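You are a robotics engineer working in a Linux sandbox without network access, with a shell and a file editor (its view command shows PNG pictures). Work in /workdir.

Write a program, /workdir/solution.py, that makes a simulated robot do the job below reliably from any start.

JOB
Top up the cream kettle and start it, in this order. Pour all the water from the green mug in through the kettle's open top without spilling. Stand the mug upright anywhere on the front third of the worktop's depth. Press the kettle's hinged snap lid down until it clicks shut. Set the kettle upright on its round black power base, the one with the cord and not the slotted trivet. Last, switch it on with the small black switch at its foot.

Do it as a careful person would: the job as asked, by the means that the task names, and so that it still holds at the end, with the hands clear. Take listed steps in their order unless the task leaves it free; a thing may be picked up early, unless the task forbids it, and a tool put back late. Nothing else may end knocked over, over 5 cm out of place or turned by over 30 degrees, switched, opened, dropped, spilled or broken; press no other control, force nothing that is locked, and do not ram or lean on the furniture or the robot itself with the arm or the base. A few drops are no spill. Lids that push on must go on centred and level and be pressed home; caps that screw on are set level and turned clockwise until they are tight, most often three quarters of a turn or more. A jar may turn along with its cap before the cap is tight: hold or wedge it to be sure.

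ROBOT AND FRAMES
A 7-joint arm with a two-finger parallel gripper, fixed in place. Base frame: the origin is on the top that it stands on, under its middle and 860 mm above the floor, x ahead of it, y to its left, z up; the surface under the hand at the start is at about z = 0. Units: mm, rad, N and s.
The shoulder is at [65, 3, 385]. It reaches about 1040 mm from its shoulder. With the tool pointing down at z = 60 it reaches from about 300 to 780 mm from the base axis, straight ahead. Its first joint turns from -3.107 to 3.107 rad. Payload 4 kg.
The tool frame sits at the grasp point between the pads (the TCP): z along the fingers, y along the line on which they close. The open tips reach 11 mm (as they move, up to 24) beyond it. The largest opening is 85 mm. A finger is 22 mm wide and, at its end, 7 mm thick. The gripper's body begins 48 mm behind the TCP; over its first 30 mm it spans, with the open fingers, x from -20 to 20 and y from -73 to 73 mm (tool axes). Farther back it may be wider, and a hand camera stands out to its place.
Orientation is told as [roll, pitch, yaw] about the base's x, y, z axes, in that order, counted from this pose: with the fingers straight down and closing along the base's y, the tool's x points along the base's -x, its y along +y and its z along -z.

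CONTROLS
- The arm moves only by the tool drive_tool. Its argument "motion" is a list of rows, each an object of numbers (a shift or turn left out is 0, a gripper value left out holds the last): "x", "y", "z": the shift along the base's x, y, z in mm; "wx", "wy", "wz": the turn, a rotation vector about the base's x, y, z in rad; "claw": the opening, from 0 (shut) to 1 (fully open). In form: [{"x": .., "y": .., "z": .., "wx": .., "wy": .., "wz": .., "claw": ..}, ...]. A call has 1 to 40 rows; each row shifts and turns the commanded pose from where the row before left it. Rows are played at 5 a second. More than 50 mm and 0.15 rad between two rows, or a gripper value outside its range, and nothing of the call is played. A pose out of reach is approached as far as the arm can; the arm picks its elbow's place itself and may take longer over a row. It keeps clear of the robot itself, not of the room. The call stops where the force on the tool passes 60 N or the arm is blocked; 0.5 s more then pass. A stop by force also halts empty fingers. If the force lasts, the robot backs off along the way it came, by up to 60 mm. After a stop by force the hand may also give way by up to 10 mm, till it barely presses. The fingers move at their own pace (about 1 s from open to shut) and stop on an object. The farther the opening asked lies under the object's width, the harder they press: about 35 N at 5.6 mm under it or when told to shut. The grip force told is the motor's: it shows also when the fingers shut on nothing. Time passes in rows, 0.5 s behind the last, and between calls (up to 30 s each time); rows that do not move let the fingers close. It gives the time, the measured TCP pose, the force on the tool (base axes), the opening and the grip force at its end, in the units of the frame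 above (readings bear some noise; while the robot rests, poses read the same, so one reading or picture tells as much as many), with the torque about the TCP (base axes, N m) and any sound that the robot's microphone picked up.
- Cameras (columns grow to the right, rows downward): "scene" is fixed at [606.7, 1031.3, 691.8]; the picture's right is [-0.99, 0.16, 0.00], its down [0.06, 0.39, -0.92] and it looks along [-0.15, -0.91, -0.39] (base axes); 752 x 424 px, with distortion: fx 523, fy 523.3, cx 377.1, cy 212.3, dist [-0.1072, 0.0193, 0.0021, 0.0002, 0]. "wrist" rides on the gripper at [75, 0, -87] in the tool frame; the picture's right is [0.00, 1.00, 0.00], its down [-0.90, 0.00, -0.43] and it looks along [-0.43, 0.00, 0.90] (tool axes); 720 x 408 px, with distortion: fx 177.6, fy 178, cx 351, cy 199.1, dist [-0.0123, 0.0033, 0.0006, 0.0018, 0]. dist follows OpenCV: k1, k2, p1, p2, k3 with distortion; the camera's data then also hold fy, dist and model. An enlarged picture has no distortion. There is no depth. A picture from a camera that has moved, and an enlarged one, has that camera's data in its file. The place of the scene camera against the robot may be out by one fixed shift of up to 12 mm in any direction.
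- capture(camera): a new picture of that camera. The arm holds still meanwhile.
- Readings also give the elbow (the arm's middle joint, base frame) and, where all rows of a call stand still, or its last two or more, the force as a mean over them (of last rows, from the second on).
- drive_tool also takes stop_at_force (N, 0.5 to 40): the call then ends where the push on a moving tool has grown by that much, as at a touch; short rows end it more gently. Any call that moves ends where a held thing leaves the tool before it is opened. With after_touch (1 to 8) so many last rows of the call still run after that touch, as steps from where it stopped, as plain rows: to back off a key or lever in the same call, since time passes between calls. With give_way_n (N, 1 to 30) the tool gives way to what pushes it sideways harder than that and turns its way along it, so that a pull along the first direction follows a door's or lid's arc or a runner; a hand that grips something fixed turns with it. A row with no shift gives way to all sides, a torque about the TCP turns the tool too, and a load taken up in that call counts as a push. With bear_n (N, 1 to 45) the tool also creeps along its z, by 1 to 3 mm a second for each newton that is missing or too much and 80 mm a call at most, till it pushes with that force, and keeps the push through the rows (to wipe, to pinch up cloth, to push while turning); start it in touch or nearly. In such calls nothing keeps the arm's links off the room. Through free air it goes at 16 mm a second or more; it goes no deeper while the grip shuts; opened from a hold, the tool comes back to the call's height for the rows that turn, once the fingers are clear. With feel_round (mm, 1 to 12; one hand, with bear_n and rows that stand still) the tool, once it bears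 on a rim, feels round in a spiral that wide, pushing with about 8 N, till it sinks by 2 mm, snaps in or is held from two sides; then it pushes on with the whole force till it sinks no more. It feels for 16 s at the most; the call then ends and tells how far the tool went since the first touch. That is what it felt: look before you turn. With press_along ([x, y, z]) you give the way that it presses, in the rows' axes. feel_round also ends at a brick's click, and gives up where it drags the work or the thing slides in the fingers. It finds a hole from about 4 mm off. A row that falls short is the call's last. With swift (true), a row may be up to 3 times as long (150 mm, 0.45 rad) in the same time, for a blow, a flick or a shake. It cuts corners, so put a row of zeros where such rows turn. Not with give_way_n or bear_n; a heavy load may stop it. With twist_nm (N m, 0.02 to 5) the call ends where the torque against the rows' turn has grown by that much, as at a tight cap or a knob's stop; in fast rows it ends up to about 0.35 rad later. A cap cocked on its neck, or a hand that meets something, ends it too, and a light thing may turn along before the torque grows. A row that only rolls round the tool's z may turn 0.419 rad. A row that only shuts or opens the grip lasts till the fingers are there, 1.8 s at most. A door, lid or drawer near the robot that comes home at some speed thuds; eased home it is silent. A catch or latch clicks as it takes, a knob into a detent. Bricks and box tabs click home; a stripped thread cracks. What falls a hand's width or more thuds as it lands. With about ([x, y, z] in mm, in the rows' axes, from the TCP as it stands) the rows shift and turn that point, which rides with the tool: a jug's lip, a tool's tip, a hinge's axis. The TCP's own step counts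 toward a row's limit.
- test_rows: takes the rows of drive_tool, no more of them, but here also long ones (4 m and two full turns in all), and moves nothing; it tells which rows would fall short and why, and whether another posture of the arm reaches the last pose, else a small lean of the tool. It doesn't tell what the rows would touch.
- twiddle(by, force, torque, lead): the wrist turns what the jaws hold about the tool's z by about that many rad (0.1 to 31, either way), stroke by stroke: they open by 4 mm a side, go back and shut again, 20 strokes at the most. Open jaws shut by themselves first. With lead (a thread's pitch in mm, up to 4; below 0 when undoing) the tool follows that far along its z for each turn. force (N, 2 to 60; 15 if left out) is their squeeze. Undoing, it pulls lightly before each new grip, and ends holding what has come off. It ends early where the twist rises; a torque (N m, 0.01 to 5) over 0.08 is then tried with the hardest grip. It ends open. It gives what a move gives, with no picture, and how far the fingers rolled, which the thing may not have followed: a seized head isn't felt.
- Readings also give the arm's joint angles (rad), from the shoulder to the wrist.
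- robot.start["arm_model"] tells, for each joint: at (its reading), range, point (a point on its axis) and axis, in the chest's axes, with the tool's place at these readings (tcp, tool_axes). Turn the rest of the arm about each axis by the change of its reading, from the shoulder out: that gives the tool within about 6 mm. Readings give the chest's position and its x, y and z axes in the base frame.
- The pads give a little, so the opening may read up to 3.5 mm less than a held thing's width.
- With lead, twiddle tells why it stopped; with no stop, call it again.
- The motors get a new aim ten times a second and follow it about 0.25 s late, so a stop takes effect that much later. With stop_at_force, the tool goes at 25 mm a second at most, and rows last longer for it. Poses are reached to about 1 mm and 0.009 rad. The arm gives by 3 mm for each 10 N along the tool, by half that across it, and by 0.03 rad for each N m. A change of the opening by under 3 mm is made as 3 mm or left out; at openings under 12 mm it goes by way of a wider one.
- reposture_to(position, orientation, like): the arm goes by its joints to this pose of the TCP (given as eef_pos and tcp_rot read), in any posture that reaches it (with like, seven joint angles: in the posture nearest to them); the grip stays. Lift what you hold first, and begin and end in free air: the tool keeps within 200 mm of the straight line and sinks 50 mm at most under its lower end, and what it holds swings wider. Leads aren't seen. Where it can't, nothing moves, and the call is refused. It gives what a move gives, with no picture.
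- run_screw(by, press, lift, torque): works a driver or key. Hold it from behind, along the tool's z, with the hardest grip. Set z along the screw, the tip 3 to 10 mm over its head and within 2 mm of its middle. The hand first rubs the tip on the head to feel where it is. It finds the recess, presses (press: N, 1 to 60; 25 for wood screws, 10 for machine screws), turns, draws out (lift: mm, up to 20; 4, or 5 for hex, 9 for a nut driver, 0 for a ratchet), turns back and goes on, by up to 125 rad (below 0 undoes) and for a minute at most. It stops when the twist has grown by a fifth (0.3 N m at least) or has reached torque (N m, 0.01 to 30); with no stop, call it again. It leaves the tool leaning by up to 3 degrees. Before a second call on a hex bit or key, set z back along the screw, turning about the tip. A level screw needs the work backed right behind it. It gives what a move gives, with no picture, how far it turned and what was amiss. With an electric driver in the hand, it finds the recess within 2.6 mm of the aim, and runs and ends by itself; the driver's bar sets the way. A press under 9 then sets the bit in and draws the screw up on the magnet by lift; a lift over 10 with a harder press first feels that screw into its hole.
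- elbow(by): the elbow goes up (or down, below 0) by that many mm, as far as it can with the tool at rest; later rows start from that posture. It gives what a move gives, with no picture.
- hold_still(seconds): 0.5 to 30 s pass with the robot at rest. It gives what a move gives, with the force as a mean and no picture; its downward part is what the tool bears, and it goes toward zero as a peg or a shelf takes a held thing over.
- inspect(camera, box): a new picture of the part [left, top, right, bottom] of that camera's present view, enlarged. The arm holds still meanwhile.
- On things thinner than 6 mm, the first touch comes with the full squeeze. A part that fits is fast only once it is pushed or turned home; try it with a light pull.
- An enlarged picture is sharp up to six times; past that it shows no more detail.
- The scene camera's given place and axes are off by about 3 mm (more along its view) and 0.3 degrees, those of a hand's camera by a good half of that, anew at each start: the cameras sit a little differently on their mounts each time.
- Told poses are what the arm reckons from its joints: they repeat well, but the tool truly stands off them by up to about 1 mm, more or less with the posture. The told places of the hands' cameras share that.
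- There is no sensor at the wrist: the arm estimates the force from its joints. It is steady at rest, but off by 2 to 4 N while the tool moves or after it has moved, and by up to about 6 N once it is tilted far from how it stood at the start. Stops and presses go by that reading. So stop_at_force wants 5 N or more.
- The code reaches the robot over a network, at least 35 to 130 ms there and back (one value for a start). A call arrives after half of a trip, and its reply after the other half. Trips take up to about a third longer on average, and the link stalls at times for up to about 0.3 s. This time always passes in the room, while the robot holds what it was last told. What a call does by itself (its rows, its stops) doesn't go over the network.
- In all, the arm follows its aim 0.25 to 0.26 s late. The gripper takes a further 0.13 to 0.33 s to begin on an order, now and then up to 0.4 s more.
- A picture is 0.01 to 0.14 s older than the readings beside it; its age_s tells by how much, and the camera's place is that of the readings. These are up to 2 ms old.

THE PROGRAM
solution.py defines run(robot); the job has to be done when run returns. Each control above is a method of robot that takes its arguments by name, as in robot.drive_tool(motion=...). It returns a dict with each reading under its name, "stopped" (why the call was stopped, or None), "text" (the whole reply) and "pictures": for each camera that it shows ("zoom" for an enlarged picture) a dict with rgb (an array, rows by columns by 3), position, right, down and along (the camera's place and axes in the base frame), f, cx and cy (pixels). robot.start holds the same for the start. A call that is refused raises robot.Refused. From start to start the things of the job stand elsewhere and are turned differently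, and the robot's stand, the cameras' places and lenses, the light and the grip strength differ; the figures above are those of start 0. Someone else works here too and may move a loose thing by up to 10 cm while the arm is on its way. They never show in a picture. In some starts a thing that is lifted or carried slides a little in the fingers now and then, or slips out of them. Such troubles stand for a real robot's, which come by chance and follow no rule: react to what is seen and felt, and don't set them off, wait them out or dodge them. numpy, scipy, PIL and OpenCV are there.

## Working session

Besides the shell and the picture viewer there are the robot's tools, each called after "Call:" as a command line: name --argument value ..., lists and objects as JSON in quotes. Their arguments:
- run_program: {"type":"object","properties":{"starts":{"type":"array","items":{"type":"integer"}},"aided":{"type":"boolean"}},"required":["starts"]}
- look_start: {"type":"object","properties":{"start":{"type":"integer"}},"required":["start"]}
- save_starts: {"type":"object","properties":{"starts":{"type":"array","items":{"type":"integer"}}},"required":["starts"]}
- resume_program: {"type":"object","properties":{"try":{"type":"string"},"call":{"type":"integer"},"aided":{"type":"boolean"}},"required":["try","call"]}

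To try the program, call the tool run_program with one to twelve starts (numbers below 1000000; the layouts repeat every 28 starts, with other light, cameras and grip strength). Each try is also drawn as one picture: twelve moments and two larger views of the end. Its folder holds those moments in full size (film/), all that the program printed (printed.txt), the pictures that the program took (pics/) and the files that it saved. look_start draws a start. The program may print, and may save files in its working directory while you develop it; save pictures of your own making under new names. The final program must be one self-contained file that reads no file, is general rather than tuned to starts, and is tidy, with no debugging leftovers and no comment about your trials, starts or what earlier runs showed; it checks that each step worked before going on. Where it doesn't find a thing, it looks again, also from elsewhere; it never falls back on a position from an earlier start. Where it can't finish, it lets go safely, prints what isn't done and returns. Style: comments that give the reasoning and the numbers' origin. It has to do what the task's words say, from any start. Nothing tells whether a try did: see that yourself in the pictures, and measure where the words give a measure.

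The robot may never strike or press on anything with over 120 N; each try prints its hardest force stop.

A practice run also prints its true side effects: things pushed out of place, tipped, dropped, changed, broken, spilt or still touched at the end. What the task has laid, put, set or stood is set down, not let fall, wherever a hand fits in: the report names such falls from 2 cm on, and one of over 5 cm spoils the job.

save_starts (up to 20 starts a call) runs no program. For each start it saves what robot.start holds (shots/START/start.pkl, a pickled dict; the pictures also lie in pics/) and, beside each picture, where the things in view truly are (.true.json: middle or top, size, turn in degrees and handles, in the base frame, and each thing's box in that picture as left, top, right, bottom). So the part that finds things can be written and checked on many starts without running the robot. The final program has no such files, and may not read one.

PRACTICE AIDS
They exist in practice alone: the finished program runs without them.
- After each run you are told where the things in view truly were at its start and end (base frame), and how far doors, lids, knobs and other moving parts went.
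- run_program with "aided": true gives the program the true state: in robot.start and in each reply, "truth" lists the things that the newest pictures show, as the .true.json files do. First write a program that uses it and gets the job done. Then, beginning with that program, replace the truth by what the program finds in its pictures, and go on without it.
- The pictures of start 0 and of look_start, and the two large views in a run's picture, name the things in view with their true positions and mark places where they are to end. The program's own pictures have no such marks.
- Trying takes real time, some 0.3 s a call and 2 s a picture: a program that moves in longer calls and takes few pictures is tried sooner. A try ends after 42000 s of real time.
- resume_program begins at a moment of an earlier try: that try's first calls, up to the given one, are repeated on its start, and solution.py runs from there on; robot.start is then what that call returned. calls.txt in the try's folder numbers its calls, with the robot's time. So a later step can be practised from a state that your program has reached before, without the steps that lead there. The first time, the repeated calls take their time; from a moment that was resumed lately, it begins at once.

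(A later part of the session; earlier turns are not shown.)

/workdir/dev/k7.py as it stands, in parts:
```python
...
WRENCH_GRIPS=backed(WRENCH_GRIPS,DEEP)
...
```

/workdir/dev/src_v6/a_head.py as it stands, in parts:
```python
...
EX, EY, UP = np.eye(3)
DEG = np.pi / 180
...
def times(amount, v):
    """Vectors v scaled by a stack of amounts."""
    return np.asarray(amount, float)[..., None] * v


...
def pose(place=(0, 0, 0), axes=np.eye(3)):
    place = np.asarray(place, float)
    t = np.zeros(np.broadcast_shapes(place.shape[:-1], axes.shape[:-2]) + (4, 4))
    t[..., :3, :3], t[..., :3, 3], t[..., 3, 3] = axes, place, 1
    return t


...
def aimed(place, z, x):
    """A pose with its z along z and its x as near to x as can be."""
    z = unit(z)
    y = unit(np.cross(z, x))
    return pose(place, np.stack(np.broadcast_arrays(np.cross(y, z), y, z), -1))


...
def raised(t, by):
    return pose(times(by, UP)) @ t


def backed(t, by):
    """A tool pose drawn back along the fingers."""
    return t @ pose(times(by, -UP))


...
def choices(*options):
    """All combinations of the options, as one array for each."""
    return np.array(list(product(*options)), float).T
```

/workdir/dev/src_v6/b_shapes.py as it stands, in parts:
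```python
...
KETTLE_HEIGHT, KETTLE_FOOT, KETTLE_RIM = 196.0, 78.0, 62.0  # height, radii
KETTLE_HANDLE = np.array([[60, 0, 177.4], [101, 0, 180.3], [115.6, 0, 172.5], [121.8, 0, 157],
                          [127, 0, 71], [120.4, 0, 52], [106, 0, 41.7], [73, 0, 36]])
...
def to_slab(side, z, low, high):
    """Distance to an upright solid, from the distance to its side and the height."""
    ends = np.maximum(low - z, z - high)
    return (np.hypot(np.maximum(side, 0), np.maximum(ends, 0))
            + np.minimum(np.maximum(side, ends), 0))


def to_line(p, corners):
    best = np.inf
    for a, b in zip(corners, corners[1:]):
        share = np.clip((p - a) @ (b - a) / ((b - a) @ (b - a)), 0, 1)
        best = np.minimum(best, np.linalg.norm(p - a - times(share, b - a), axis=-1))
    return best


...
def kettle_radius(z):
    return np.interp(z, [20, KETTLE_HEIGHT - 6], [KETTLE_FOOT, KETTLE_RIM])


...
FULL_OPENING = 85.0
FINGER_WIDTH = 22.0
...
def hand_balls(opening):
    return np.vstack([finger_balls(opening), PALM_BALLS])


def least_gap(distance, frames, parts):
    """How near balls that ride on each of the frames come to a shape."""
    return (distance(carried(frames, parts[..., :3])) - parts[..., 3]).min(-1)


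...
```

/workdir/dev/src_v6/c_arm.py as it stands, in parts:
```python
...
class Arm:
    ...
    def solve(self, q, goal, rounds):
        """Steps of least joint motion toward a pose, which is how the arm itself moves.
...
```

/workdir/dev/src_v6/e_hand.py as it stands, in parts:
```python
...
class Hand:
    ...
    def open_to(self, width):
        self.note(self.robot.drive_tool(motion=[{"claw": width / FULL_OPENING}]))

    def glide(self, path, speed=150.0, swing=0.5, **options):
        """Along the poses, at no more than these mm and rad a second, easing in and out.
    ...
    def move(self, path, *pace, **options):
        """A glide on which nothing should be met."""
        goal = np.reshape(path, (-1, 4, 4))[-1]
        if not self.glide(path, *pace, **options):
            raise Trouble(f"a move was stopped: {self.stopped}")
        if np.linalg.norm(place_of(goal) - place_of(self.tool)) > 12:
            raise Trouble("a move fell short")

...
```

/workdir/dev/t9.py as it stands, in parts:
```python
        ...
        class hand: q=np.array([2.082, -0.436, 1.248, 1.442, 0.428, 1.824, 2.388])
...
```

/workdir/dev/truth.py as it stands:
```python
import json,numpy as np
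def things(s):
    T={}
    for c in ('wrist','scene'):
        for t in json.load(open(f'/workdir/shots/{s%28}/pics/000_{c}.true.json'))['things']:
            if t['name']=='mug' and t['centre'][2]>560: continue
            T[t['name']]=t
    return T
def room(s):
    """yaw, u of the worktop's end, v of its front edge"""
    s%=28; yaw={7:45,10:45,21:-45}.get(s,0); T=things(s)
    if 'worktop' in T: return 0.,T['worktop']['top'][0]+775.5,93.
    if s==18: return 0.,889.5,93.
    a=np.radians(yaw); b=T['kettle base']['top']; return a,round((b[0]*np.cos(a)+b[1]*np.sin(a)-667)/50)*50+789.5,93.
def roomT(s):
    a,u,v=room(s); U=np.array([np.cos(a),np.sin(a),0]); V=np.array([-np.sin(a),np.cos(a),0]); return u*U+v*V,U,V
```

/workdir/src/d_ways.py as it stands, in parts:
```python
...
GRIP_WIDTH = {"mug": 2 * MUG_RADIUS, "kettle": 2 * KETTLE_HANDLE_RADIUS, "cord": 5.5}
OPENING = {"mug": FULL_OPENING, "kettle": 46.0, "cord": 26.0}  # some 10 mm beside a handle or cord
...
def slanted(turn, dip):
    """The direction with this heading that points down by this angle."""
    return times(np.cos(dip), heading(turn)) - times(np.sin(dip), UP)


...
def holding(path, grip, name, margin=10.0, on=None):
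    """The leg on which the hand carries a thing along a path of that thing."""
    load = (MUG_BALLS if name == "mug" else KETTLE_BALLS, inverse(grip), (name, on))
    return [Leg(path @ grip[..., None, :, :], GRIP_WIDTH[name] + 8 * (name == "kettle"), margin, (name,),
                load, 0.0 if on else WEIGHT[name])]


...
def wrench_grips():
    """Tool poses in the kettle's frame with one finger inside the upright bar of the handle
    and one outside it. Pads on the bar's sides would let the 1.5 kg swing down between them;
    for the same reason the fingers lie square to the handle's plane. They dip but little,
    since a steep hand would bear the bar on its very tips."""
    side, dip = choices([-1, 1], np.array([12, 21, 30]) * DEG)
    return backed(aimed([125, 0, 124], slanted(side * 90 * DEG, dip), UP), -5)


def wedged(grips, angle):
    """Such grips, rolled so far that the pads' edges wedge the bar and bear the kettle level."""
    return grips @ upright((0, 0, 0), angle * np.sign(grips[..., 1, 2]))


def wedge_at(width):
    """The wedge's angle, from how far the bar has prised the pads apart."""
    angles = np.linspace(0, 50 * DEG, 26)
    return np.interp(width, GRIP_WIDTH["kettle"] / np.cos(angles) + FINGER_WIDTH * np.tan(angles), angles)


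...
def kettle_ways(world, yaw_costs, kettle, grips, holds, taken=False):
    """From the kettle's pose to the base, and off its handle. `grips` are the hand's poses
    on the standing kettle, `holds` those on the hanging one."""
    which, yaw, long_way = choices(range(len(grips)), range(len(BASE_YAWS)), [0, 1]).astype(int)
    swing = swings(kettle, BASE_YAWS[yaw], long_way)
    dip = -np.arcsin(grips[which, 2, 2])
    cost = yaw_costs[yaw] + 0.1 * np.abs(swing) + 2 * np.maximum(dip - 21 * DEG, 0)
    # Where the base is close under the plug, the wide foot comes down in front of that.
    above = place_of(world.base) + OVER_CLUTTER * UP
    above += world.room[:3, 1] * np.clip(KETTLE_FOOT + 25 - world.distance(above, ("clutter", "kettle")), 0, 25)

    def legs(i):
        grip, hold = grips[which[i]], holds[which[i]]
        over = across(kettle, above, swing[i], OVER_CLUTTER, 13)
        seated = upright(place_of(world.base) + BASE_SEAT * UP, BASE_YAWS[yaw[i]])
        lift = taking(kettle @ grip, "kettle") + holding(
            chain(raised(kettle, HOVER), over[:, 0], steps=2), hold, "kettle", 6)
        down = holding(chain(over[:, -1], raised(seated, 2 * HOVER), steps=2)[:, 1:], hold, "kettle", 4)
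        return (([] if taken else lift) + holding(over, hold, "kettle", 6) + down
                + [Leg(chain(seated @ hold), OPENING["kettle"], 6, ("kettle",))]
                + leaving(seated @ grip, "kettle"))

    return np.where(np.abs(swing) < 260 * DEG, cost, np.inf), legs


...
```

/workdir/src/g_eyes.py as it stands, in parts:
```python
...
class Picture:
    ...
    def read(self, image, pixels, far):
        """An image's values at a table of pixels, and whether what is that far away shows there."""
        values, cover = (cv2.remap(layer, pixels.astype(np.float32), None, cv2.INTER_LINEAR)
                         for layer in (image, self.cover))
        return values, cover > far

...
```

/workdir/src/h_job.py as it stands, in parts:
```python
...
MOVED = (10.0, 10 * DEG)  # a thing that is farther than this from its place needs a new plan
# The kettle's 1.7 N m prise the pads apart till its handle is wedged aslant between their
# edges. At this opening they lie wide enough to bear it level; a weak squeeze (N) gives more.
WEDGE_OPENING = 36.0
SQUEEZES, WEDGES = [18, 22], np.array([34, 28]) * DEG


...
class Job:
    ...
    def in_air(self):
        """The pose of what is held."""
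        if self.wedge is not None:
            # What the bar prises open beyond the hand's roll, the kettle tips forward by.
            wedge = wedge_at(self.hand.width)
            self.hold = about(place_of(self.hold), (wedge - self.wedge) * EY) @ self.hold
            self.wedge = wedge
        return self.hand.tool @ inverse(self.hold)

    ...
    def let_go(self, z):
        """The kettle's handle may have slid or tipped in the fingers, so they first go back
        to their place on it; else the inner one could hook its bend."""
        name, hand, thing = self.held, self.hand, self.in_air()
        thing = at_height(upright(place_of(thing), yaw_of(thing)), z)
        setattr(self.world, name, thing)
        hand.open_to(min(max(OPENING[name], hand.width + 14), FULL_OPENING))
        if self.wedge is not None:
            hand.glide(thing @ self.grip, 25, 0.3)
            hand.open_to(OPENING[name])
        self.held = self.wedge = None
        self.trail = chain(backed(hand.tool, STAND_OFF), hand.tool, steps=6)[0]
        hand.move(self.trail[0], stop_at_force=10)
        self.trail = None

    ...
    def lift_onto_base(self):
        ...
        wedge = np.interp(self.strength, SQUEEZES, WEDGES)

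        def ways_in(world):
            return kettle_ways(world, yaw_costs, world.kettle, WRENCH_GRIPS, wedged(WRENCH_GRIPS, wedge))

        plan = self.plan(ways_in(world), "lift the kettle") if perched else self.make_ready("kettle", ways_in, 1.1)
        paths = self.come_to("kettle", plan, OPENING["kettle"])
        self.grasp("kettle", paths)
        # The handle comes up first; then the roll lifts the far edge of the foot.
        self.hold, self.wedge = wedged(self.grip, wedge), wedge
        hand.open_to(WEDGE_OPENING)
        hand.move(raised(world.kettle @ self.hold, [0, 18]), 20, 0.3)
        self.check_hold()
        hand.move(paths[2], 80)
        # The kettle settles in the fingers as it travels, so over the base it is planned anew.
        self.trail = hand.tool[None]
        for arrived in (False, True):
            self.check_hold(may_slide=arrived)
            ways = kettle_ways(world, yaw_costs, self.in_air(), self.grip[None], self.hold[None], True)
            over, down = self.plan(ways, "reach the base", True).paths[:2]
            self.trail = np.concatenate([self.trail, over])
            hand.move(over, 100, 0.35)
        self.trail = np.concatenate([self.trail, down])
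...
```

```bash
cd /workdir && sed -n '/lift_onto/,$p' runs/057_start675/spy.txt | cut -c1-220 | head -70
```

```text
    plan make_ready lift_onto_base 0.61 0.2s
  88 come_to drive 156.2 [600  64 155] F [ 4  1 -1] w 46.5 0   
    LOOK 19 call 90 lift_onto_base>come_to>look
    find kettle at [731  -8   0] chg [ 1 -1  0] [0 0 1] ERR [ 1 -2  0] [0 0 1] q 0.41 [1730  198] 0.1s lid 0
  91 grasp drive 157.7 [601  62 154] F [ 4  1 -1] w 46.5 0   
  92 grasp drive 161.9 [606 -23 122] F [ 4  2 -1] w 46.5 0   
  93 lift_onto drive 163.4 [606 -23 122] F [ 4  1 -2] w 24.4 25   [(kettle, [[697, -7, 98], -175, 0])]
  94 seat_kett drive 164.6 [607 -23 122] F [ 3  2 -2] w 35.6 0   
  95 lift_onto drive 168.1 [604 -23 137] F [  4  -1 -17] w 40.7 16   [(kettle, [[693, -7, 106], -175, 4])]
    LOOK 20 call 97 lift_onto_base>check_hold>look
    in_hand kettle at [721  -8   8] chg [0 1 1] [-1 -1  0] ERR [ 3 -2  2] [ 0 -1  0] q 0.30 [1262  720] 0.1s tilt 3
  98 lift_onto drive 174.0 [608 -23 275] F [  3   1 -16] w 44.9 23   [(kettle, [[696, -16, 242], 176, 6])]
    LOOK 21 call 100 lift_onto_base>check_hold>look
    in_hand kettle at [718 -14 143] chg [-4 -6  0] [ 4  1 -9] ERR [-1 -1  1] [0 0 0] q 0.32 [1554  591] 0.2s tilt 6
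    plan plan lift_onto_base 0.35 0.1s
  101 lift_onto drive 181.4 [ 549 -490  273] F [  5   0 -16] w 45.3 22   [(kettle, [[638, -492, 243], 165, 7])]
    LOOK 22 call 103 lift_onto_base>check_hold>look
    in_hand kettle at [ 669 -490  147] chg [ 1  8 -2] [ 6 -1 -6] ERR [-2 -3  1] [-1  0  0] q 0.25 [1594  340] 0.2s tilt 7
    under base at [ 666 -497    0] chg [-2  2  0] [0 0 0] ERR [-1 -1  0] [0 0 0] q 0.45 [  6 285] 0.1s
    plan plan lift_onto_base 0.89 0.1s
  104 lift_onto drive 184.6 [ 552 -512  279] F [  3   5 -16] w 42.8 12   [(kettle, [[609, -532, 220], 140, 22])]
  105 lift_onto drive 187.3 [ 548 -514  205] F [-2  8 -1] w 42.8 12   [(kettle, [[607, -532, 146], 142, 22])]
    LOOK 23 call 107 lift_onto_base>check_hold>look
    in_hand kettle at [ 630 -520   47] chg [-43 -21 -37] [ 22  12 -40] ERR [ 2 -5  0] [ 0  0 -1] q 0.30 [1338  669] 2.7s tilt 21
  108 carry drive 196.4 [ 579 -440  174] F [  4   4 -13] w 41.6 6   [(kettle, [[637, -478, 123], 138, 5])]
  109 lift_onto drive 198.7 [ 580 -439  172] F [  4   4 -10] w 41.6 6 stopped in row 9: the arm was blocked; the commanded pose is  [(kettle, [[639, -477, 121], 138, 4])]
  110 set_down drive 200.0 [ 581 -440  170] F [ 6  3 -9] w 55.9 0   [(kettle, [[642, -472, 121], 138, 4]), (wooden board, [[419, -290, 11], -177, 0])]
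  111 set_down drive 205.8 [ 566 -426  136] F [ 2 -3 -2] w 55.7 0   [(kettle, [[640, -477, 114], 141, 0])]
  112 set_down drive 206.8 [ 566 -426  136] F [ 2 -3 -2] w 46.5 0   
  113 let_go drive 207.9 [ 569 -420  138] F [ 1 -3 -2] w 46.5 0   
    TROUBLE a move fell short
  114 retreat drive 209.1 [ 571 -417  141] F [ 0 -2 -2] w 46.5 0   
    TROUBLE a move fell short
    plan plan view 1.11 0.1s
    TROUBLE there is no clear route for the arm
    plan plan view 1.03 0.1s
    TROUBLE there is no clear route for the arm
    plan plan view 0.94 0.1s
    TROUBLE there is no clear route for the arm
    plan plan view 1.13 0.1s
    TROUBLE there is no clear route for the arm
    plan plan view 1.07 0.1s
    TROUBLE there is no clear route for the arm
    plan plan view 1.17 0.0s
    TROUBLE there is no clear route for the arm
    plan plan view 1.10 0.0s
    TROUBLE there is no clear route for the arm
    plan plan view 1.07 0.1s
    TROUBLE there is no clear route for the arm
```

```bash
cd /workdir && for s in 672 673 674 675 676 677 678 679 680 681 682 683; do echo "== $s"; grep -E "(lift_onto|seat_kett|carry) +drive" runs/057_start$s/spy.txt | sed -E 's/ +/ /g; s/\[\(kettle, \[\[[^]]*\], -?[0-9]+, (-?[0-9]+)\]\).*/tilt \1/' | awk '{ $1="";$2="";$3=""; print }' | sed -E 's/\[[^]]*\] F//' | tr '\n' ';' | cut -c1-420; echo; done; cat dev/t9.py; cat dev/stub.py | head -80
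```

```text
== 672
   141.1  [ 1 -2 -5] w 76.3 22 [(mug, [[267, -36, 73], -66, 1])];   240.8  [ 2 -3 -1] w 24.4 21 tilt 0;   241.9  [ 1 -1 -3] w 35.5 0 tilt 0;   245.5  [ 0 -1 -17] w 40.4 22 tilt 4;   249.0  [ 1 0 -18] w 41.5 22 tilt 2;   256.8  [ 0 0 -16] w 41.5 22 tilt 1;   258.4  [ 0 -1 -15] w 41.5 22 tilt 1;   261.2  [ 1 -3 -16] w 41.5 21 tilt 1;   264.7  [ 1 -1 -14] w 41.5 22 tilt 1;   269.8  [ 1 -1 -12] w 41.5 22 stopped in row 1

== 673
   163.9  [ 0 -2 -1] w 76.5 42 [(mug, [[242, -37, 72], -72, 0])];   276.0  [ 1 -4 2] w 24.3 43 tilt 0;   277.4  [ 0 -3 2] w 36.5 0;   281.1  [ 0 -4 -15] w 41.3 26 tilt 3;   285.0  [ -1 -3 -15] w 41.3 27 tilt 1;   292.4  [ -1 -3 -15] w 41.3 26 tilt 1;   294.2  [ 0 -3 -15] w 41.3 27 tilt 0;   296.9  [ -2 -2 -13] w 41.3 27 tilt 1;   299.1  [ -1 -2 -13] w 41.3 27 tilt 1;   304.4  [ -2 -3 -10] w 41.6 26 stopped in row 16:

== 674
   97.5  [-1 0 0] w 78.0 37 [(mug, [[293, -1, 71], 62, 0])];   193.2  [0 0 0] w 23.6 38 tilt 0;   194.5  [0 0 1] w 36.0 0;   198.9  [ -1 0 -14] w 40.4 22 tilt 2;   202.7  [ -1 -1 -17] w 41.5 22 tilt 3;   211.1  [ 0 -2 -18] w 42.0 24 tilt 2;   212.8  [ -1 -2 -15] w 42.0 24 tilt 0;   215.8  [ -2 -2 -16] w 42.0 24 tilt 0;   218.7  [ 0 -3 -14] w 42.0 24 tilt 0;   225.1  [ 0 -3 -10] w 42.0 24 stopped in row 17: the force 

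== 675
   76.7  [ 3 -1 -4] w 76.8 24 [(mug, [[303, -40, 69], -105, 1])];   163.4  [ 4 1 -2] w 24.4 25 tilt 0;   164.6  [ 3 2 -2] w 35.6 0;   168.1  [ 4 -1 -17] w 40.7 16 tilt 4;   174.0  [ 3 1 -16] w 44.9 23 tilt 6;   181.4  [ 5 0 -16] w 45.3 22 tilt 7;   184.6  [ 3 5 -16] w 42.8 12 tilt 22;   187.3  [-2 8 -1] w 42.8 12 tilt 22;   196.4  [ 4 4 -13] w 41.6 6 tilt 5;   198.7  [ 4 4 -10] w 41.6 6 stopped in row 9: the arm was 

== 676
   154.3  [ 1 -1 -2] w 77.6 28 [(mug, [[315, -34, 69], -123, 0])];   289.4  [4 2 1] w 24.1 29 tilt 0;   290.6  [2 1 0] w 36.4 0;   294.2  [ 1 -1 -17] w 41.6 22 tilt 3;   298.3  [ 1 0 -16] w 42.0 22 tilt 2;   305.4  [ 2 0 -16] w 42.4 30 tilt 1;   309.7  [ 1 0 -16] w 42.4 29 tilt 0;   312.6  [ 1 -2 -14] w 42.4 30 tilt 0;   317.5  [ 1 0 -14] w 42.4 30 tilt 0;   323.9  [ 1 0 -11] w 42.4 29 stopped in row 17: the force on

== 677
   130.6  [ 0 -2 -1] w 76.3 44 [(mug, [[246, -38, 72], -61, 0])];   244.0  [ 3 -2 2] w 24.0 44 tilt 0;   245.2  [ 0 -1 1] w 36.0 0;   248.9  [ 0 -2 -13] w 40.8 27 tilt 3;   252.2  [ 0 -3 -15] w 40.8 27 tilt 1;   259.5  [ 0 -2 -13] w 41.2 28 tilt 0;   264.0  [ 1 -1 -13] w 41.2 27 tilt 0;   267.1  [ 2 -2 -12] w 41.2 28 tilt 0;   271.5  [ 2 -2 -11] w 41.2 28 tilt 0;   276.7  [ 1 -2 -8] w 41.2 28 stopped in row 15: the f

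== 678
   116.9  [ 0 -2 -3] w 78.1 32 [(mug, [[312, -39, 72], -118, 0])];   200.8  [ 1 1 -2] w 23.5 32 tilt 0;   202.4  [ 0 1 -3] w 36.1 0 tilt 0;   206.1  [ -1 1 -18] w 40.3 25 tilt 4;   210.2  [ 0 1 -18] w 43.1 33 tilt 2;   217.9  [ 0 2 -18] w 42.8 32 tilt 0;   222.6  [ 0 1 -18] w 42.8 32 tilt 1;   226.2  [ 0 0 -16] w 42.8 32 tilt 1;   231.3  [ -1 1 -17] w 42.8 32 tilt 1;   237.0  [ -1 -1 -10] w 43.1 32 stopped in row 17:

== 679
   138.2  [ 0 0 -4] w 77.2 21 [(mug, [[241, 185, 65], -33, 1])];   285.6  [2 0 3] w 23.7 22 tilt 0;   286.9  [ 0 -2 3] w 36.4 0;   290.6  [ -2 -2 -12] w 40.3 22 tilt 4;   293.9  [ 1 -1 -14] w 42.1 22 tilt 1;   301.4  [ 0 0 -14] w 43.7 22 tilt 4;   304.4  [ 0 1 -14] w 43.9 22 tilt 2;   308.1  [ 1 -1 -14] w 43.9 22 tilt 3;   310.3  [ 1 -1 -13] w 43.9 22 tilt 2;   316.0  [ 1 0 -8] w 43.9 22 stopped in row 17: the force 

== 680
   116.1  [-1 -1 -2] w 76.5 40 [(mug, [[428, -39, 68], -119, 2])];   224.1  [1 0 1] w 24.0 42 tilt 0;   225.0  [-1 -1 1] w 36.5 0;   228.7  [ 1 -1 -15] w 41.5 27 tilt 3;   235.5  [ -1 0 -15] w 41.5 28 tilt 2;   241.9  [ -3 0 -14] w 40.8 23 tilt 1;   244.5  [ -2 0 -15] w 40.0 21 tilt 2;   247.2  [ -2 -1 -14] w 40.0 20 tilt 2;   249.2  [ -1 0 -15] w 40.0 21 tilt 1;   255.7  [ -2 1 -10] w 40.0 20 stopped in row 18: the 

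== 681
   66.5  [ 0 0 -2] w 76.5 41 [(mug, [[212, -20, 72], -179, 0])];   169.5  [ 3 -2 -1] w 24.3 40 tilt 0;   170.8  [ 2 0 -3] w 36.5 0 tilt 0;   174.9  [ 0 1 -18] w 40.6 23 tilt 2;   178.8  [ 1 -1 -18] w 40.6 25 tilt 1;   188.9  [ -1 0 -18] w 41.3 25 tilt 1;   193.3  [ 0 1 -19] w 41.3 25 tilt 1;   196.1  [ 0 2 -19] w 41.3 25 tilt 1;   201.3  [ 1 1 -18] w 41.3 25 tilt 1;   207.7  [ 0 -1 -13] w 41.6 26 stopped in row 17: t

== 682
   131.6  [ 1 0 -1] w 78.8 36 [(mug, [[219, 175, 72], 8, 1])];   218.6  [-3 0 2] w 24.0 36 tilt 0;   219.7  [-1 0 2] w 36.4 0;   224.3  [ 0 1 -15] w 38.8 19 tilt 1;   230.1  [ -2 0 -13] w 38.8 19 tilt 1;   242.8  [ 0 -1 -15] w 40.0 23 tilt 3;   248.4  [ 0 0 -16] w 40.0 22 tilt 1;   251.2  [ 0 0 -16] w 40.0 23 tilt 1;   253.9  [ -1 -1 -15] w 40.0 23 tilt 0;   259.4  [ -1 0 -11] w 40.0 19 stopped in row 17: the force o

== 683
   82.1  [-2 -3 -2] w 76.8 20 [(mug, [[235, -36, 72], -94, 0])];   195.3  [ 1 -2 -3] w 23.9 20;   196.6  [-1 -4 -3] w 36.5 0;   200.7  [ -1 -2 -18] w 43.3 20 tilt 2;   205.0  [ -1 -4 -19] w 43.3 20 tilt 2;   214.7  [ -1 -3 -18] w 43.3 20 tilt 1;   217.4  [ 1 -3 -18] w 43.3 20 tilt 1;   220.2  [ -1 -3 -16] w 43.3 20 tilt 1;   226.3  [ 0 -3 -16] w 43.3 20 tilt 1;   231.9  [ 0 -4 -15] w 43.3 19 stopped in row 16: the fo

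exec(open('/workdir/dev/load.py').read())
jit=int(sys.argv[1])
def jiggle(w,name,rng):
    for k in range(100):
        a=rng.uniform(0,7); t=upright(place_of(getattr(w,name))+rng.uniform(40,100)*heading(a),yaw_of(getattr(w,name))+rng.uniform(-.4,.4))
        parts=MUG_BALLS if name=='mug' else KETTLE_BALLS
        if jit>=100:
            R=inverse(w.room); ok=least_gap(lambda p:np.minimum.reduce([w.distance(p,(name,'top','clutter')),to_box(carried(R,p),np.array([-560,-515,-50]),np.array([-195,-262,18])),to_slab(w.tall(p)+1000*(np.linalg.norm((p-place_of(w.base))[...,:2],axis=-1)>320)+0,p[...,2],0,95)]),t,parts)>5
            if ok and (R@t)[1,3]<(R@getattr(w,name))[1,3]-40: setattr(w,name,t); print(name,place_of(R@t)[:2].round(),end=' '); return
        elif least_gap(lambda p:w.distance(p,(name,'top')),t,parts)>15 and (inverse(w.room)@t)[1,3]<-45: setattr(w,name,t); return
def stage(arm,w,name,ways,limit):
    class J:
        world=w; log=[]
        class hand: q=np.array([2.082, -0.436, 1.248, 1.442, 0.428, 1.824, 2.388])
        def shift(s,name,g,sh):
            d=gap_between(getattr(w,name),g); setattr(w,name,g); s.log.append('shift %.0fmm %.0fdeg c%.1f'%(np.linalg.norm(d[0]),d[1][2]/DEG,sh.cost))
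    j=J(); j.arm=arm
    try: p=Job.make_ready(j,name,ways,limit)
    except Trouble: p=None
    return ' + '.join(j.log) or '-',p
def end(arm,p):
    q=p.posture
    for t in np.concatenate(p.paths): q=arm.solve(q,t,4)[0]
    return q
WED=float(__import__('os').environ.get('WED',28))*DEG; holds=wedged(WRENCH_GRIPS,WED); ONLY=__import__('os').environ.get('ONLY','')
for s in map(int,sys.argv[2:]):
    arm=Arm(start(s)); w=true_world(s); t=time.time(); o=[s]
    if jit: rng=np.random.default_rng(s+100*jit); jiggle(w,'mug',rng); jiggle(w,'kettle',rng)
    if ONLY=='k':
        sp,c=front_spots(w,w.kettle,380); c=c+np.abs(np.linalg.norm(sp,axis=1)-320)/1000+10*(np.linalg.norm(sp,axis=1)<260); w.mug=upright(sp[np.argmin(c)],yaw_of(w.room)-1.5)
    else:
      how,p=stage(arm,w,'mug',lambda w:pour_ways(w,w.mug),1.9); o+=['MUG',how]
      if p:
        g=inverse(w.mug)@p.paths[1][-1]; o+=['%.2f'%p.cost,hp(g),'x%d'%round((p.paths[-1][2]@inverse(g))[2,3]-223)]
        q=p.posture
        for T in np.concatenate(p.paths[:4]): q=arm.solve(q,T,4)[0]
        d=best_way(arm,w,down_ways(w,'mug',p.paths[3][-1]@inverse(g),g,g,False),posture=q); o+=['down',d and '%.2f'%d.cost]
        if d: w.mug=d.paths[-1][0]@inverse(g)
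      else: o+=['NONE']
      o+=['%.0fs'%(time.time()-t)]; t=time.time()
      p=best_way(arm,w,lid_ways(w)); o+=['| lid',p and '%.2f'%p.cost]; w.lid=LID_AJAR
      p=best_way(arm,w,lid_ways(w)); o+=[p and '%.2f'%p.cost]
    w.lid=0
    if ONLY=='m': print(*o,flush=True); continue
    yc=base_yaw_costs(arm,w); o+=['| yaws',int(np.isfinite(yc).sum())]
    how,p=stage(arm,w,'kettle',lambda w:kettle_ways(w,yc,w.kettle,WRENCH_GRIPS,holds),1.1); o+=['KET',how]
    if p:
        g=inverse(w.kettle)@p.paths[1][-1]; w.kettle=p.paths[-1][0]@inverse(g)
        q=p.posture; st=0
        for k,T in enumerate(np.concatenate(p.paths[:5])): q=arm.solve(q,T,4)[0]; st=max(st,(k>2)*arm.strain(q,15,place_of(T@inverse(wedged(g,WED)))+60*UP))
        o+=['st %.1f'%(36*st)]; o+=['%.2f'%p.cost,hp(g),'yaw',round(wrapped(yaw_of(w.kettle)-yaw_of(w.room))/DEG)]
        p=best_way(arm,w,switch_ways(w)); o+=['| sw',p and '%.2f'%p.cost]
    else: o+=['NONE']
    print(*o,'%.0fs'%(time.time()-t),flush=True)
exec(open('/workdir/dev/tru.py').read())
def packed(p):
    p=dict(p); p['rgb']=cv2.imencode('.png',np.ascontiguousarray(p['rgb']))[1]; return p
class Eyes:
    def __init__(s,robot,hand): s.r=robot; s.h=hand; s.n=0; s.W=true_world(START); s.T={}; s.rec=None; os.makedirs('looks',exist_ok=True)
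    def look(s):
        a=s.r.capture(camera='wrist'); b=s.r.capture(camera='scene'); s.T=merged(a,b); s.n+=1
        s.rec=dict(pics={'wrist':packed(a['pictures']['wrist']),'scene':packed(b['pictures']['scene'])},tool=s.h.tool,q=s.h.q,width=s.h.width,T=s.T,calls=[],call=s.r.n,by=[f.name for f in __import__('traceback').extract_stack()[-5:-1]])
        s.log()
    def log(s,*c):
        if s.rec is None: return
        if c: s.rec['calls'].append(c)
        pickle.dump(s.rec,open(f'look{s.n:02d}.pkl','wb'))
    def room(s,g): s.log('room',g); return s.W.room
    def find(s,name,w):
        p=truth_pose(s.T,name); s.log('find',name,getattr(w,name),w.lid,p)
        if p is None or tilt_of(p)>8*DEG: return None
        return upright(place_of(p),yaw_of(p))
    def in_hand(s,name,g):
        p=truth_pose(s.T,name,g); s.log('in_hand',name,g,p)
        if p is not None:
            d=gap_between(g@pose(50*UP),p@pose(50*UP)); print('   hold',name,'d',d[0].round(),(d[1]/DEG).round(),'tilt',round(tilt_of(p)/DEG),file=s.r.f)
        return p
    def lid(s,w):
        a=s.T['kettle lid']['now']*DEG if 'kettle lid' in s.T else w.lid; s.log('lid',a); return LID_OPEN if a>.7 else LID_AJAR
    def tall(s,w):
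        s.log('tall'); return s.W.tall
_run=run
def run(robot):
    R=Spy(robot); t=time.time()
    try: _run(R)
    finally: print('calls',R.n,'real %.0f cpu %.0f'%(time.time()-t,time.process_time())); R.f.close()
```

```bash
cd /workdir && export OMP_NUM_THREADS=1 OPENBLAS_NUM_THREADS=1 && cp -r src dev/src_v7 && cat dev/load.py && python3 - <<'E'
exec(open('/workdir/dev/load.py').read())
def ww(a): return 24/np.cos(a)+22*np.tan(a)
def body(p):
    side = np.hypot(p[..., 0], p[..., 1]) - kettle_radius(p[..., 2])
    return np.minimum(to_slab(side, p[..., 2], 0, KETTLE_HEIGHT), to_line(p,KETTLE_HANDLE[:3])-12)
for z in (124,118):
  G=pose([0,0,z-124])@WRENCH_GRIPS[:3]
  for r in (0,15,28,36,43):
    print(z,r,'%.0f'%ww(r*DEG),[ (w,least_gap(body,wedged(G,r*DEG),hand_balls(w)).round(0).tolist()) for w in (46,56,62,68)])
for F in (18,22,26,30,35,40,44):
  o=[]
  for r in (28,32,36,40,44):
    a=r*DEG; sep=(22*np.cos(a)+ww(a)*np.sin(a))/1000
    N,df=np.linalg.solve([[2*np.cos(a),-np.sin(a)],[sep,.0113]],[2*F,1.85]); f=7.5+abs(df)/2
    o.append('r%d N%.0f f/N %.2f spare %.0f'%(r,N,f/N,np.sqrt(max((.65*N)**2-f*f,0))))
  print(F,*o,sep=' | ')
E
```

```text
import sys,glob,pickle,time,json; sys.path.insert(0,'/workdir/dev')
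for _f in sorted(glob.glob('/workdir/src/?_*.py')): exec(compile(open(_f).read(),_f,'exec'))
import truth as TR
np.set_printoptions(precision=2,suppress=True,linewidth=170)
def true_pose(t,off):
    y=t['yaw']*DEG; p=np.array(t['centre'])-off*heading(y); p[2]=0; return upright(p,y)
def true_world(s):
    T=TR.things(s); c,U,V=TR.roomT(s); w=World()
    w.room=upright(c+8*U+9*V,np.arctan2(U[1],U[0])); w.mug=true_pose(T['mug'],19); w.kettle=true_pose(T['kettle'],31.33)
    b=np.array(T['kettle base']['top']); b[2]=0; w.base=upright(b,0)
    def tall(p):
        P=carried(inverse(w.room),p)*[1,1,0]
        d=np.minimum(to_line(P,np.array([[-330,-462,0],[-258,-453,0.]]))-47,to_line(P,np.array([[-330,-348,0],[-278,-358,0.]]))-47)
        d=np.minimum(d,np.minimum(to_line(P,np.array([[-410,-482,0],[-330,-462,0.]])),to_line(P,np.array([[-430,-320,0],[-330,-348,0.]])))-30)
        d=np.minimum(d,to_line(P,np.array([[-500,-450,0],[-505,-335,0.]]))-40)
        return np.minimum(d,330-np.linalg.norm((p-place_of(w.base))[...,:2],axis=-1))
    w.tall=tall
    return w
def start(s): return pickle.load(open(f'/workdir/shots/{s}/start.pkl','rb'))
def hp(t): # heading and dip of the tool
    z=t[:3,2]; return round(np.arctan2(z[1],z[0])/DEG),round(-np.arcsin(z[2])/DEG)
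def why(arm,w,ways,n=600):
    cost,f=ways; i=np.random.default_rng(0).choice(len(cost),min(n,len(cost)),replace=False); legs=f(i)
    for k,leg in enumerate(legs):
        re=arm.in_reach(leg.path)
        h=least_gap(lambda p:w.distance(p,leg.touch),leg.path,hand_balls(leg.opening))>leg.margin
        print(' leg',k,'reach',re.mean(0),'\n    hand',h.mean(0))
        if leg.load:
            parts,held,touch=leg.load
            print('    load',(least_gap(lambda p:w.distance(p,touch),leg.path@np.broadcast_to(held,(len(i),4,4))[:,None],parts)>leg.margin).mean(0))
    print(' all',(spare_room(arm,w,legs)>0).mean())
124 0 24 [(46, [5.0, 5.0, 5.0]), (56, [1.0, 1.0, 0.0]), (62, [-1.0, -2.0, -2.0]), (68, [-3.0, -4.0, -4.0])]
124 15 31 [(46, [5.0, 5.0, 5.0]), (56, [1.0, 1.0, 0.0]), (62, [-1.0, -1.0, -2.0]), (68, [-3.0, -4.0, -4.0])]
124 28 39 [(46, [7.0, 4.0, -0.0]), (56, [4.0, 2.0, -3.0]), (62, [2.0, 1.0, -4.0]), (68, [0.0, -1.0, -6.0])]
124 36 46 [(46, [3.0, -1.0, -5.0]), (56, [3.0, -3.0, -8.0]), (62, [3.0, -4.0, -10.0]), (68, [3.0, -5.0, -12.0])]
124 43 53 [(46, [1.0, -5.0, -8.0]), (56, [-0.0, -7.0, -12.0]), (62, [-0.0, -8.0, -15.0]), (68, [-0.0, -8.0, -16.0])]
118 0 24 [(46, [4.0, 5.0, 4.0]), (56, [0.0, 0.0, -0.0]), (62, [-2.0, -2.0, -3.0]), (68, [-4.0, -4.0, -5.0])]
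118 15 31 [(46, [5.0, 4.0, 4.0]), (56, [1.0, 0.0, -0.0]), (62, [-2.0, -2.0, -3.0]), (68, [-4.0, -4.0, -5.0])]
118 28 39 [(46, [8.0, 7.0, 5.0]), (56, [4.0, 3.0, 2.0]), (62, [2.0, 1.0, 0.0]), (68, [-0.0, -1.0, -2.0])]
118 36 46 [(46, [8.0, 4.0, -0.0]), (56, [7.0, 1.0, -3.0]), (62, [5.0, -0.0, -5.0]), (68, [3.0, -1.0, -7.0])]
118 43 53 [(46, [6.0, 0.0, -4.0]), (56, [4.0, -3.0, -7.0]), (62, [3.0, -4.0, -9.0]), (68, [3.0, -6.0, -12.0])]
18 | r28 N34 f/N 0.97 spare 0 | r32 N34 f/N 0.82 spare 0 | r36 N34 f/N 0.69 spare 0 | r40 N33 f/N 0.57 spare 10 | r44 N32 f/N 0.45 spare 15
22 | r28 N36 f/N 0.80 spare 0 | r32 N36 f/N 0.66 spare 0 | r36 N36 f/N 0.54 spare 13 | r40 N35 f/N 0.42 spare 17 | r44 N33 f/N 0.31 spare 19
26 | r28 N39 f/N 0.64 spare 4 | r32 N38 f/N 0.52 spare 15 | r36 N38 f/N 0.40 spare 19 | r40 N36 f/N 0.29 spare 21 | r44 N35 f/N 0.25 spare 21
30 | r28 N41 f/N 0.51 spare 17 | r32 N41 f/N 0.39 spare 21 | r36 N40 f/N 0.28 spare 23 | r40 N38 f/N 0.22 spare 23 | r44 N37 f/N 0.35 spare 20
35 | r28 N44 f/N 0.36 spare 24 | r32 N43 f/N 0.25 spare 26 | r36 N42 f/N 0.21 spare 26 | r40 N41 f/N 0.33 spare 23 | r44 N39 f/N 0.46 spare 18
40 | r28 N47 f/N 0.23 spare 29 | r32 N46 f/N 0.20 spare 29 | r36 N45 f/N 0.31 spare 25 | r40 N43 f/N 0.43 spare 21 | r44 N41 f/N 0.56 spare 14
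44 | r28 N49 f/N 0.16 spare 31 | r32 N48 f/N 0.27 spare 29 | r36 N47 f/N 0.38 spare 25 | r40 N45 f/N 0.50 spare 18 | r44 N43 f/N 0.63 spare 7
```

```bash
cd /workdir && export OMP_NUM_THREADS=1 OPENBLAS_NUM_THREADS=1 && python3 - <<'E'
import re
p='src/d_ways.py'; s=open(p).read()
s=s.replace('''    for the same reason the fingers lie square to the handle's plane. They dip but little,
    since a steep hand would bear the bar on its very tips."""
    side, dip = choices([-1, 1], np.array([12, 21, 30]) * DEG)
    return backed(aimed([125, 0, 124], slanted(side * 90 * DEG, dip), UP), -5)
''','''    for the same reason the fingers lie square to the handle's plane. The less they dip, the
    less the kettle swings round the bar; a steeper hand holds lower, to clear the top bar."""
    side, dip = choices([-1, 1], [12, 21, 30])
    return backed(aimed(125 * EX + times(128 - 0.65 * dip, UP), slanted(side * 90 * DEG, dip * DEG), UP), -4)
''')
s=s.replace('''def wedge_at(width):
    """The wedge's angle, from how far the bar has prised the pads apart."""
    angles = np.linspace(0, 50 * DEG, 26)
    return np.interp(width, GRIP_WIDTH["kettle"] / np.cos(angles) + FINGER_WIDTH * np.tan(angles), angles)
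''','''def wedge_width(angle):
    return GRIP_WIDTH["kettle"] / np.cos(angle) + FINGER_WIDTH * np.tan(angle)


def wedge_at(width):
    """The wedge's angle, from how far the bar holds the pads apart."""
    angles = np.linspace(0, 50 * DEG, 26)
    return np.interp(width, wedge_width(angles), angles)
''')
s=s.replace("+ 2 * np.maximum(dip - 21 * DEG, 0)","+ 1.6 * (dip - 12 * DEG)")
s=s.replace('GRIP_WIDTH[name] + 8 * (name == "kettle")','GRIP_WIDTH[name] + 16 * (name == "kettle")')
open(p,'w').write(s)
p='src/h_job.py'; s=open(p).read()
s=s.replace('''# The kettle's 1.7 N m prise the pads apart till its handle is wedged aslant between their
# edges. At this opening they lie wide enough to bear it level; a weak squeeze (N) gives more.
WEDGE_OPENING = 36.0
SQUEEZES, WEDGES = [18, 22], np.array([34, 28]) * DEG
''','''# The kettle's 1.8 N m are borne by the pads' edges, with its handle wedged aslant between them.
# The weaker the squeeze (N), the farther apart they have to be, or no friction is left to keep
# the kettle from sliding and swinging. These angles call for about half of that friction.
SQUEEZES, WEDGES = [20, 26, 35], np.array([40, 35, 29]) * DEG
''')
s=s.replace('''        hand.open_to(min(max(OPENING[name], hand.width + 14), FULL_OPENING))
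        if self.wedge is not None:
            hand.glide(thing @ self.grip, 25, 0.3)
            hand.open_to(OPENING[name])
''','''        if self.wedge is not None:
            hand.open_to(max(OPENING[name] + 10, hand.width + 8))
            hand.glide(thing @ self.grip, 25, 0.3)
        hand.open_to(OPENING[name])
''')
s=s.replace('''        # The handle comes up first; then the roll lifts the far edge of the foot.
        self.hold, self.wedge = wedged(self.grip, wedge), wedge
        hand.open_to(WEDGE_OPENING)
        hand.move(raised(world.kettle @ self.hold, [0, 18]), 20, 0.3)
''','''        self.hold, self.wedge = wedged(self.grip, wedge), wedge
        hand.open_to(wedge_width(wedge))
        hand.move(world.kettle @ self.hold, 20, 0.4)
        hand.open_to(0)
        hand.move(raised(hand.tool, 18), 20)
''')
open(p,'w').write(s)
E
python3 - <<'E'
exec(open('/workdir/dev/load.py').read())
def body(p):
    side = np.hypot(p[..., 0], p[..., 1]) - kettle_radius(p[..., 2])
    return np.minimum(to_slab(side, p[..., 2], 0, KETTLE_HEIGHT), to_line(p,KETTLE_HANDLE[:3])-12)
G=WRENCH_GRIPS[:3]
for r in (0,15,29,35,40):
    print(r,'%.0f'%wedge_width(r*DEG),[ (w,least_gap(body,wedged(G,r*DEG),hand_balls(w)).round(0).tolist()) for w in (46,50,58)])
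E
ONLY=k WED=35 python3 dev/t9.py 0 $(seq 0 13) > /tmp/a.txt & ONLY=k WED=35 python3 dev/t9.py 0 $(seq 14 27) > /tmp/b.txt; wait; cat /tmp/a.txt /tmp/b.txt
```

```text
0 24 [(46, [5.0, 5.0, 4.0]), (50, [3.0, 3.0, 2.0]), (58, [0.0, -1.0, -2.0])]
15 31 [(46, [5.0, 4.0, 3.0]), (50, [4.0, 3.0, 2.0]), (58, [0.0, -0.0, -2.0])]
29 40 [(46, [8.0, 7.0, 6.0]), (50, [7.0, 6.0, 4.0]), (58, [4.0, 3.0, 1.0])]
35 45 [(46, [7.0, 8.0, 7.0]), (50, [7.0, 7.0, 6.0]), (58, [7.0, 5.0, 4.0])]
40 50 [(46, [5.0, 5.0, 4.0]), (50, [5.0, 4.0, 3.0]), (58, [4.0, 2.0, 2.0])]
0 | yaws 32 KET shift 9mm 55deg c0.3 st 33.7 1.38 (90, 21) yaw -165 | sw 0.64 1s
1 | yaws 36 KET shift 132mm 92deg c0.5 st 32.8 1.01 (90, 21) yaw -150 | sw 0.59 1s
2 | yaws 14 KET shift 35mm 44deg c0.3 st 31.2 1.00 (90, 21) yaw -155 | sw 0.83 1s
3 | yaws 37 KET shift 124mm -9deg c0.2 st 31.6 0.95 (90, 21) yaw -155 | sw 0.63 2s
4 | yaws 35 KET shift 104mm -155deg c0.9 st 32.6 1.20 (90, 21) yaw -155 | sw 0.63 1s
5 | yaws 36 KET shift 69mm 92deg c0.5 st 30.7 1.02 (90, 21) yaw -170 | sw 0.64 1s
6 | yaws 22 KET shift 22mm -7deg c0.1 st 35.2 1.78 (90, 12) yaw -165 | sw 0.56 4s
7 | yaws 35 KET shift 41mm 101deg c0.5 st 33.5 1.93 (90, 12) yaw -155 | sw 0.61 7s
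8 | yaws 32 KET shift 119mm 30deg c0.3 st 32.9 1.35 (90, 12) yaw -155 | sw 0.63 1s
9 | yaws 32 KET shift 95mm -80deg c0.4 st 33.6 1.33 (90, 21) yaw -165 | sw 0.64 1s
10 | yaws 35 KET shift 81mm -143deg c0.9 + shift 30mm 0deg c0.1 + shift 0mm 0deg c0.1 NONE 6s
11 | yaws 35 KET shift 88mm -57deg c0.3 st 32.1 0.85 (90, 21) yaw -155 | sw 0.63 1s
12 | yaws 36 KET shift 24mm 28deg c0.2 st 32.5 0.88 (90, 21) yaw -150 | sw 0.59 1s
13 | yaws 19 KET shift 92mm -132deg c1.4 st 32.3 1.16 (90, 21) yaw -160 | sw 0.48 1s
14 | yaws 35 KET shift 94mm 36deg c0.3 st 32.1 1.02 (90, 12) yaw -150 | sw 0.59 1s
15 | yaws 32 KET shift 85mm -143deg c1.1 st 33.4 1.20 (90, 21) yaw -165 | sw 0.64 1s
16 | yaws 36 KET shift 92mm -178deg c0.8 st 32.2 0.96 (90, 21) yaw -155 | sw 0.63 2s
17 | yaws 32 KET shift 108mm 10deg c0.2 st 33.3 1.24 (90, 21) yaw -170 | sw 0.64 1s
18 | yaws 32 KET shift 54mm -94deg c0.4 st 35.5 1.99 (90, 21) yaw -165 | sw 0.46 5s
19 | yaws 32 KET shift 13mm 51deg c0.3 st 34.1 1.22 (90, 21) yaw -155 | sw 0.63 1s
20 | yaws 37 KET shift 74mm -105deg c0.5 st 27.9 1.31 (90, 21) yaw -170 | sw 0.64 2s
21 | yaws 37 KET - st 30.9 0.95 (90, 21) yaw -170 | sw 0.64 1s
22 | yaws 37 KET shift 91mm 96deg c0.5 st 30.5 0.92 (90, 21) yaw -155 | sw 0.63 1s
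23 | yaws 35 KET shift 62mm -86deg c0.4 st 30.7 1.02 (90, 21) yaw -170 | sw 0.64 1s
24 | yaws 35 KET shift 80mm -155deg c0.9 st 31.2 0.93 (90, 21) yaw -165 | sw 0.64 1s
25 | yaws 32 KET shift 21mm 85deg c0.4 st 33.7 1.31 (90, 21) yaw -165 | sw 0.64 1s
26 | yaws 32 KET shift 56mm -159deg c2.3 st 33.9 1.29 (90, 21) yaw -155 | sw 0.63 1s
27 | yaws 35 KET shift 86mm -52deg c0.3 st 32.6 1.21 (90, 21) yaw -155 | sw 0.63 1s
```

```bash
cd /workdir && export OMP_NUM_THREADS=1 OPENBLAS_NUM_THREADS=1 && sed -i "s#glob.glob('/workdir/src/?_\*.py')#glob.glob('/workdir/'+__import__('os').environ.get('SRC','src')+'/?_*.py')#" dev/load.py && (SRC=dev/src_v7 ONLY=k WED=28 python3 dev/t9.py 0 $(seq 0 27) > /tmp/a.txt & ONLY=k WED=29 python3 dev/t9.py 0 $(seq 0 27) > /tmp/b.txt; wait); paste <(sed -E 's/\| yaws [0-9]+ KET//; s/\| sw.*//; s/shift ([0-9]+)mm (-?[0-9]+)deg c[0-9.]+/S\1,\2/g' /tmp/a.txt | awk '{printf "%-70s\n",$0}') <(sed -E 's/\| yaws [0-9]+ KET//; s/\| sw.*//; s/shift ([0-9]+)mm (-?[0-9]+)deg c[0-9.]+/S\1,\2/g' /tmp/b.txt)
```

```text
0  S29,20 st 33.6 0.98 (90, 21) yaw -165                              	0  S9,20 st 34.1 1.24 (90, 21) yaw -155 
1  S132,92 st 31.4 0.62 (90, 21) yaw -155                             	1  S132,92 st 30.7 0.95 (90, 21) yaw -170 
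2  S27,44 st 31.2 0.69 (90, 21) yaw -155                              	2  S35,79 st 31.4 1.31 (90, 21) yaw -155 
3  - st 29.5 0.74 (90, 21) yaw 170                                    	3  - st 29.0 1.02 (90, 21) yaw -180 
4  S104,170 st 32.8 0.69 (90, 21) yaw -150                            	4  S134,170 st 31.6 0.87 (90, 21) yaw -155 
5  S69,127 st 32.2 0.91 (90, 21) yaw -150                             	5  S69,92 st 32.4 0.91 (90, 21) yaw -155 
6  - st 35.2 1.71 (90, 12) yaw -160                                   	6  - st 35.4 1.75 (90, 12) yaw -160 
7  S16,101 + S0,-17 st 32.4 2.02 (90, 30) yaw -165                    	7  S16,101 + S0,-17 st 32.7 2.13 (90, 30) yaw -170 
8  S148,13 st 34.0 1.14 (90, 21) yaw -160                             	8  S119,13 st 33.6 1.22 (90, 21) yaw -155 
9  S68,-63 st 33.2 0.97 (90, 21) yaw -170                             	9  S68,-63 st 33.6 1.21 (90, 21) yaw -165 
10  S78,-35 st 31.4 1.37 (90, 30) yaw -170                            	10  S109,-143 + S0,0 st 34.3 1.88 (90, 12) yaw -150 
11  S69,-57 st 31.2 0.68 (90, 21) yaw -165                            	11  S69,-39 st 31.5 1.15 (90, 21) yaw -155 
12  S24,28 st 30.7 0.68 (90, 21) yaw -165                             	12  S53,11 st 30.7 0.95 (90, 21) yaw -170 
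13  S85,-24 + S30,0 st 32.6 1.71 (90, 30) yaw 175                     	13  S92,-132 st 32.2 1.14 (90, 21) yaw -160 
14  S94,1 st 32.2 0.64 (90, 21) yaw -155                              	14  S94,1 st 32.7 0.94 (90, 21) yaw -155 
15  S28,-161 st 33.3 1.00 (90, 21) yaw -170                           	15  S56,-143 st 34.0 1.34 (90, 12) yaw -150 
16  S86,-53 st 32.1 1.41 (90, 30) yaw -180                            	16  S92,-143 st 30.8 1.23 (90, 21) yaw -165 
17  S86,10 st 33.8 0.87 (90, 21) yaw -155                             	17  S86,-7 st 33.6 1.29 (90, 21) yaw -165 
18  S54,-94 st 35.5 1.61 (90, 21) yaw -165                            	18  S57,-94 + S30,0 st 35.6 1.92 (90, 21) yaw -165 
19  S20,34 st 33.9 0.94 (90, 21) yaw -155                             	19  S20,69 st 33.7 1.25 (90, 21) yaw -165 
20  S87,-105 st 29.5 1.06 (90, 21) yaw -155                           	20  S74,-105 st 28.0 1.31 (90, 21) yaw -170 
21  - st 31.4 0.60 (90, 21) yaw -180                                  	21  - st 31.1 0.95 (90, 21) yaw -170 
22  S91,96 st 29.8 0.62 (90, 21) yaw -155                             	22  S91,113 st 28.4 0.93 (90, 21) yaw -170 
23  S57,39 st 32.4 1.40 (90, 30) yaw 170                              	23  S62,-69 st 32.8 0.92 (90, 21) yaw -155 
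24  S80,-155 st 30.8 0.68 (90, 21) yaw -170                           	24  S51,-137 st 32.5 1.41 (90, 21) yaw -150 
25  S21,102 st 33.2 0.98 (90, 21) yaw -170                            	25  S21,85 st 33.7 1.25 (90, 21) yaw -165 
26  S86,-51 + S30,0 st 34.1 2.04 (90, 30) yaw -170                    	26  S86,-159 st 34.3 1.27 (90, 21) yaw -155 
27  S86,-87 st 31.6 0.62 (90, 21) yaw -155                            	27  S86,-70 st 31.9 0.85 (90, 21) yaw -155 
```

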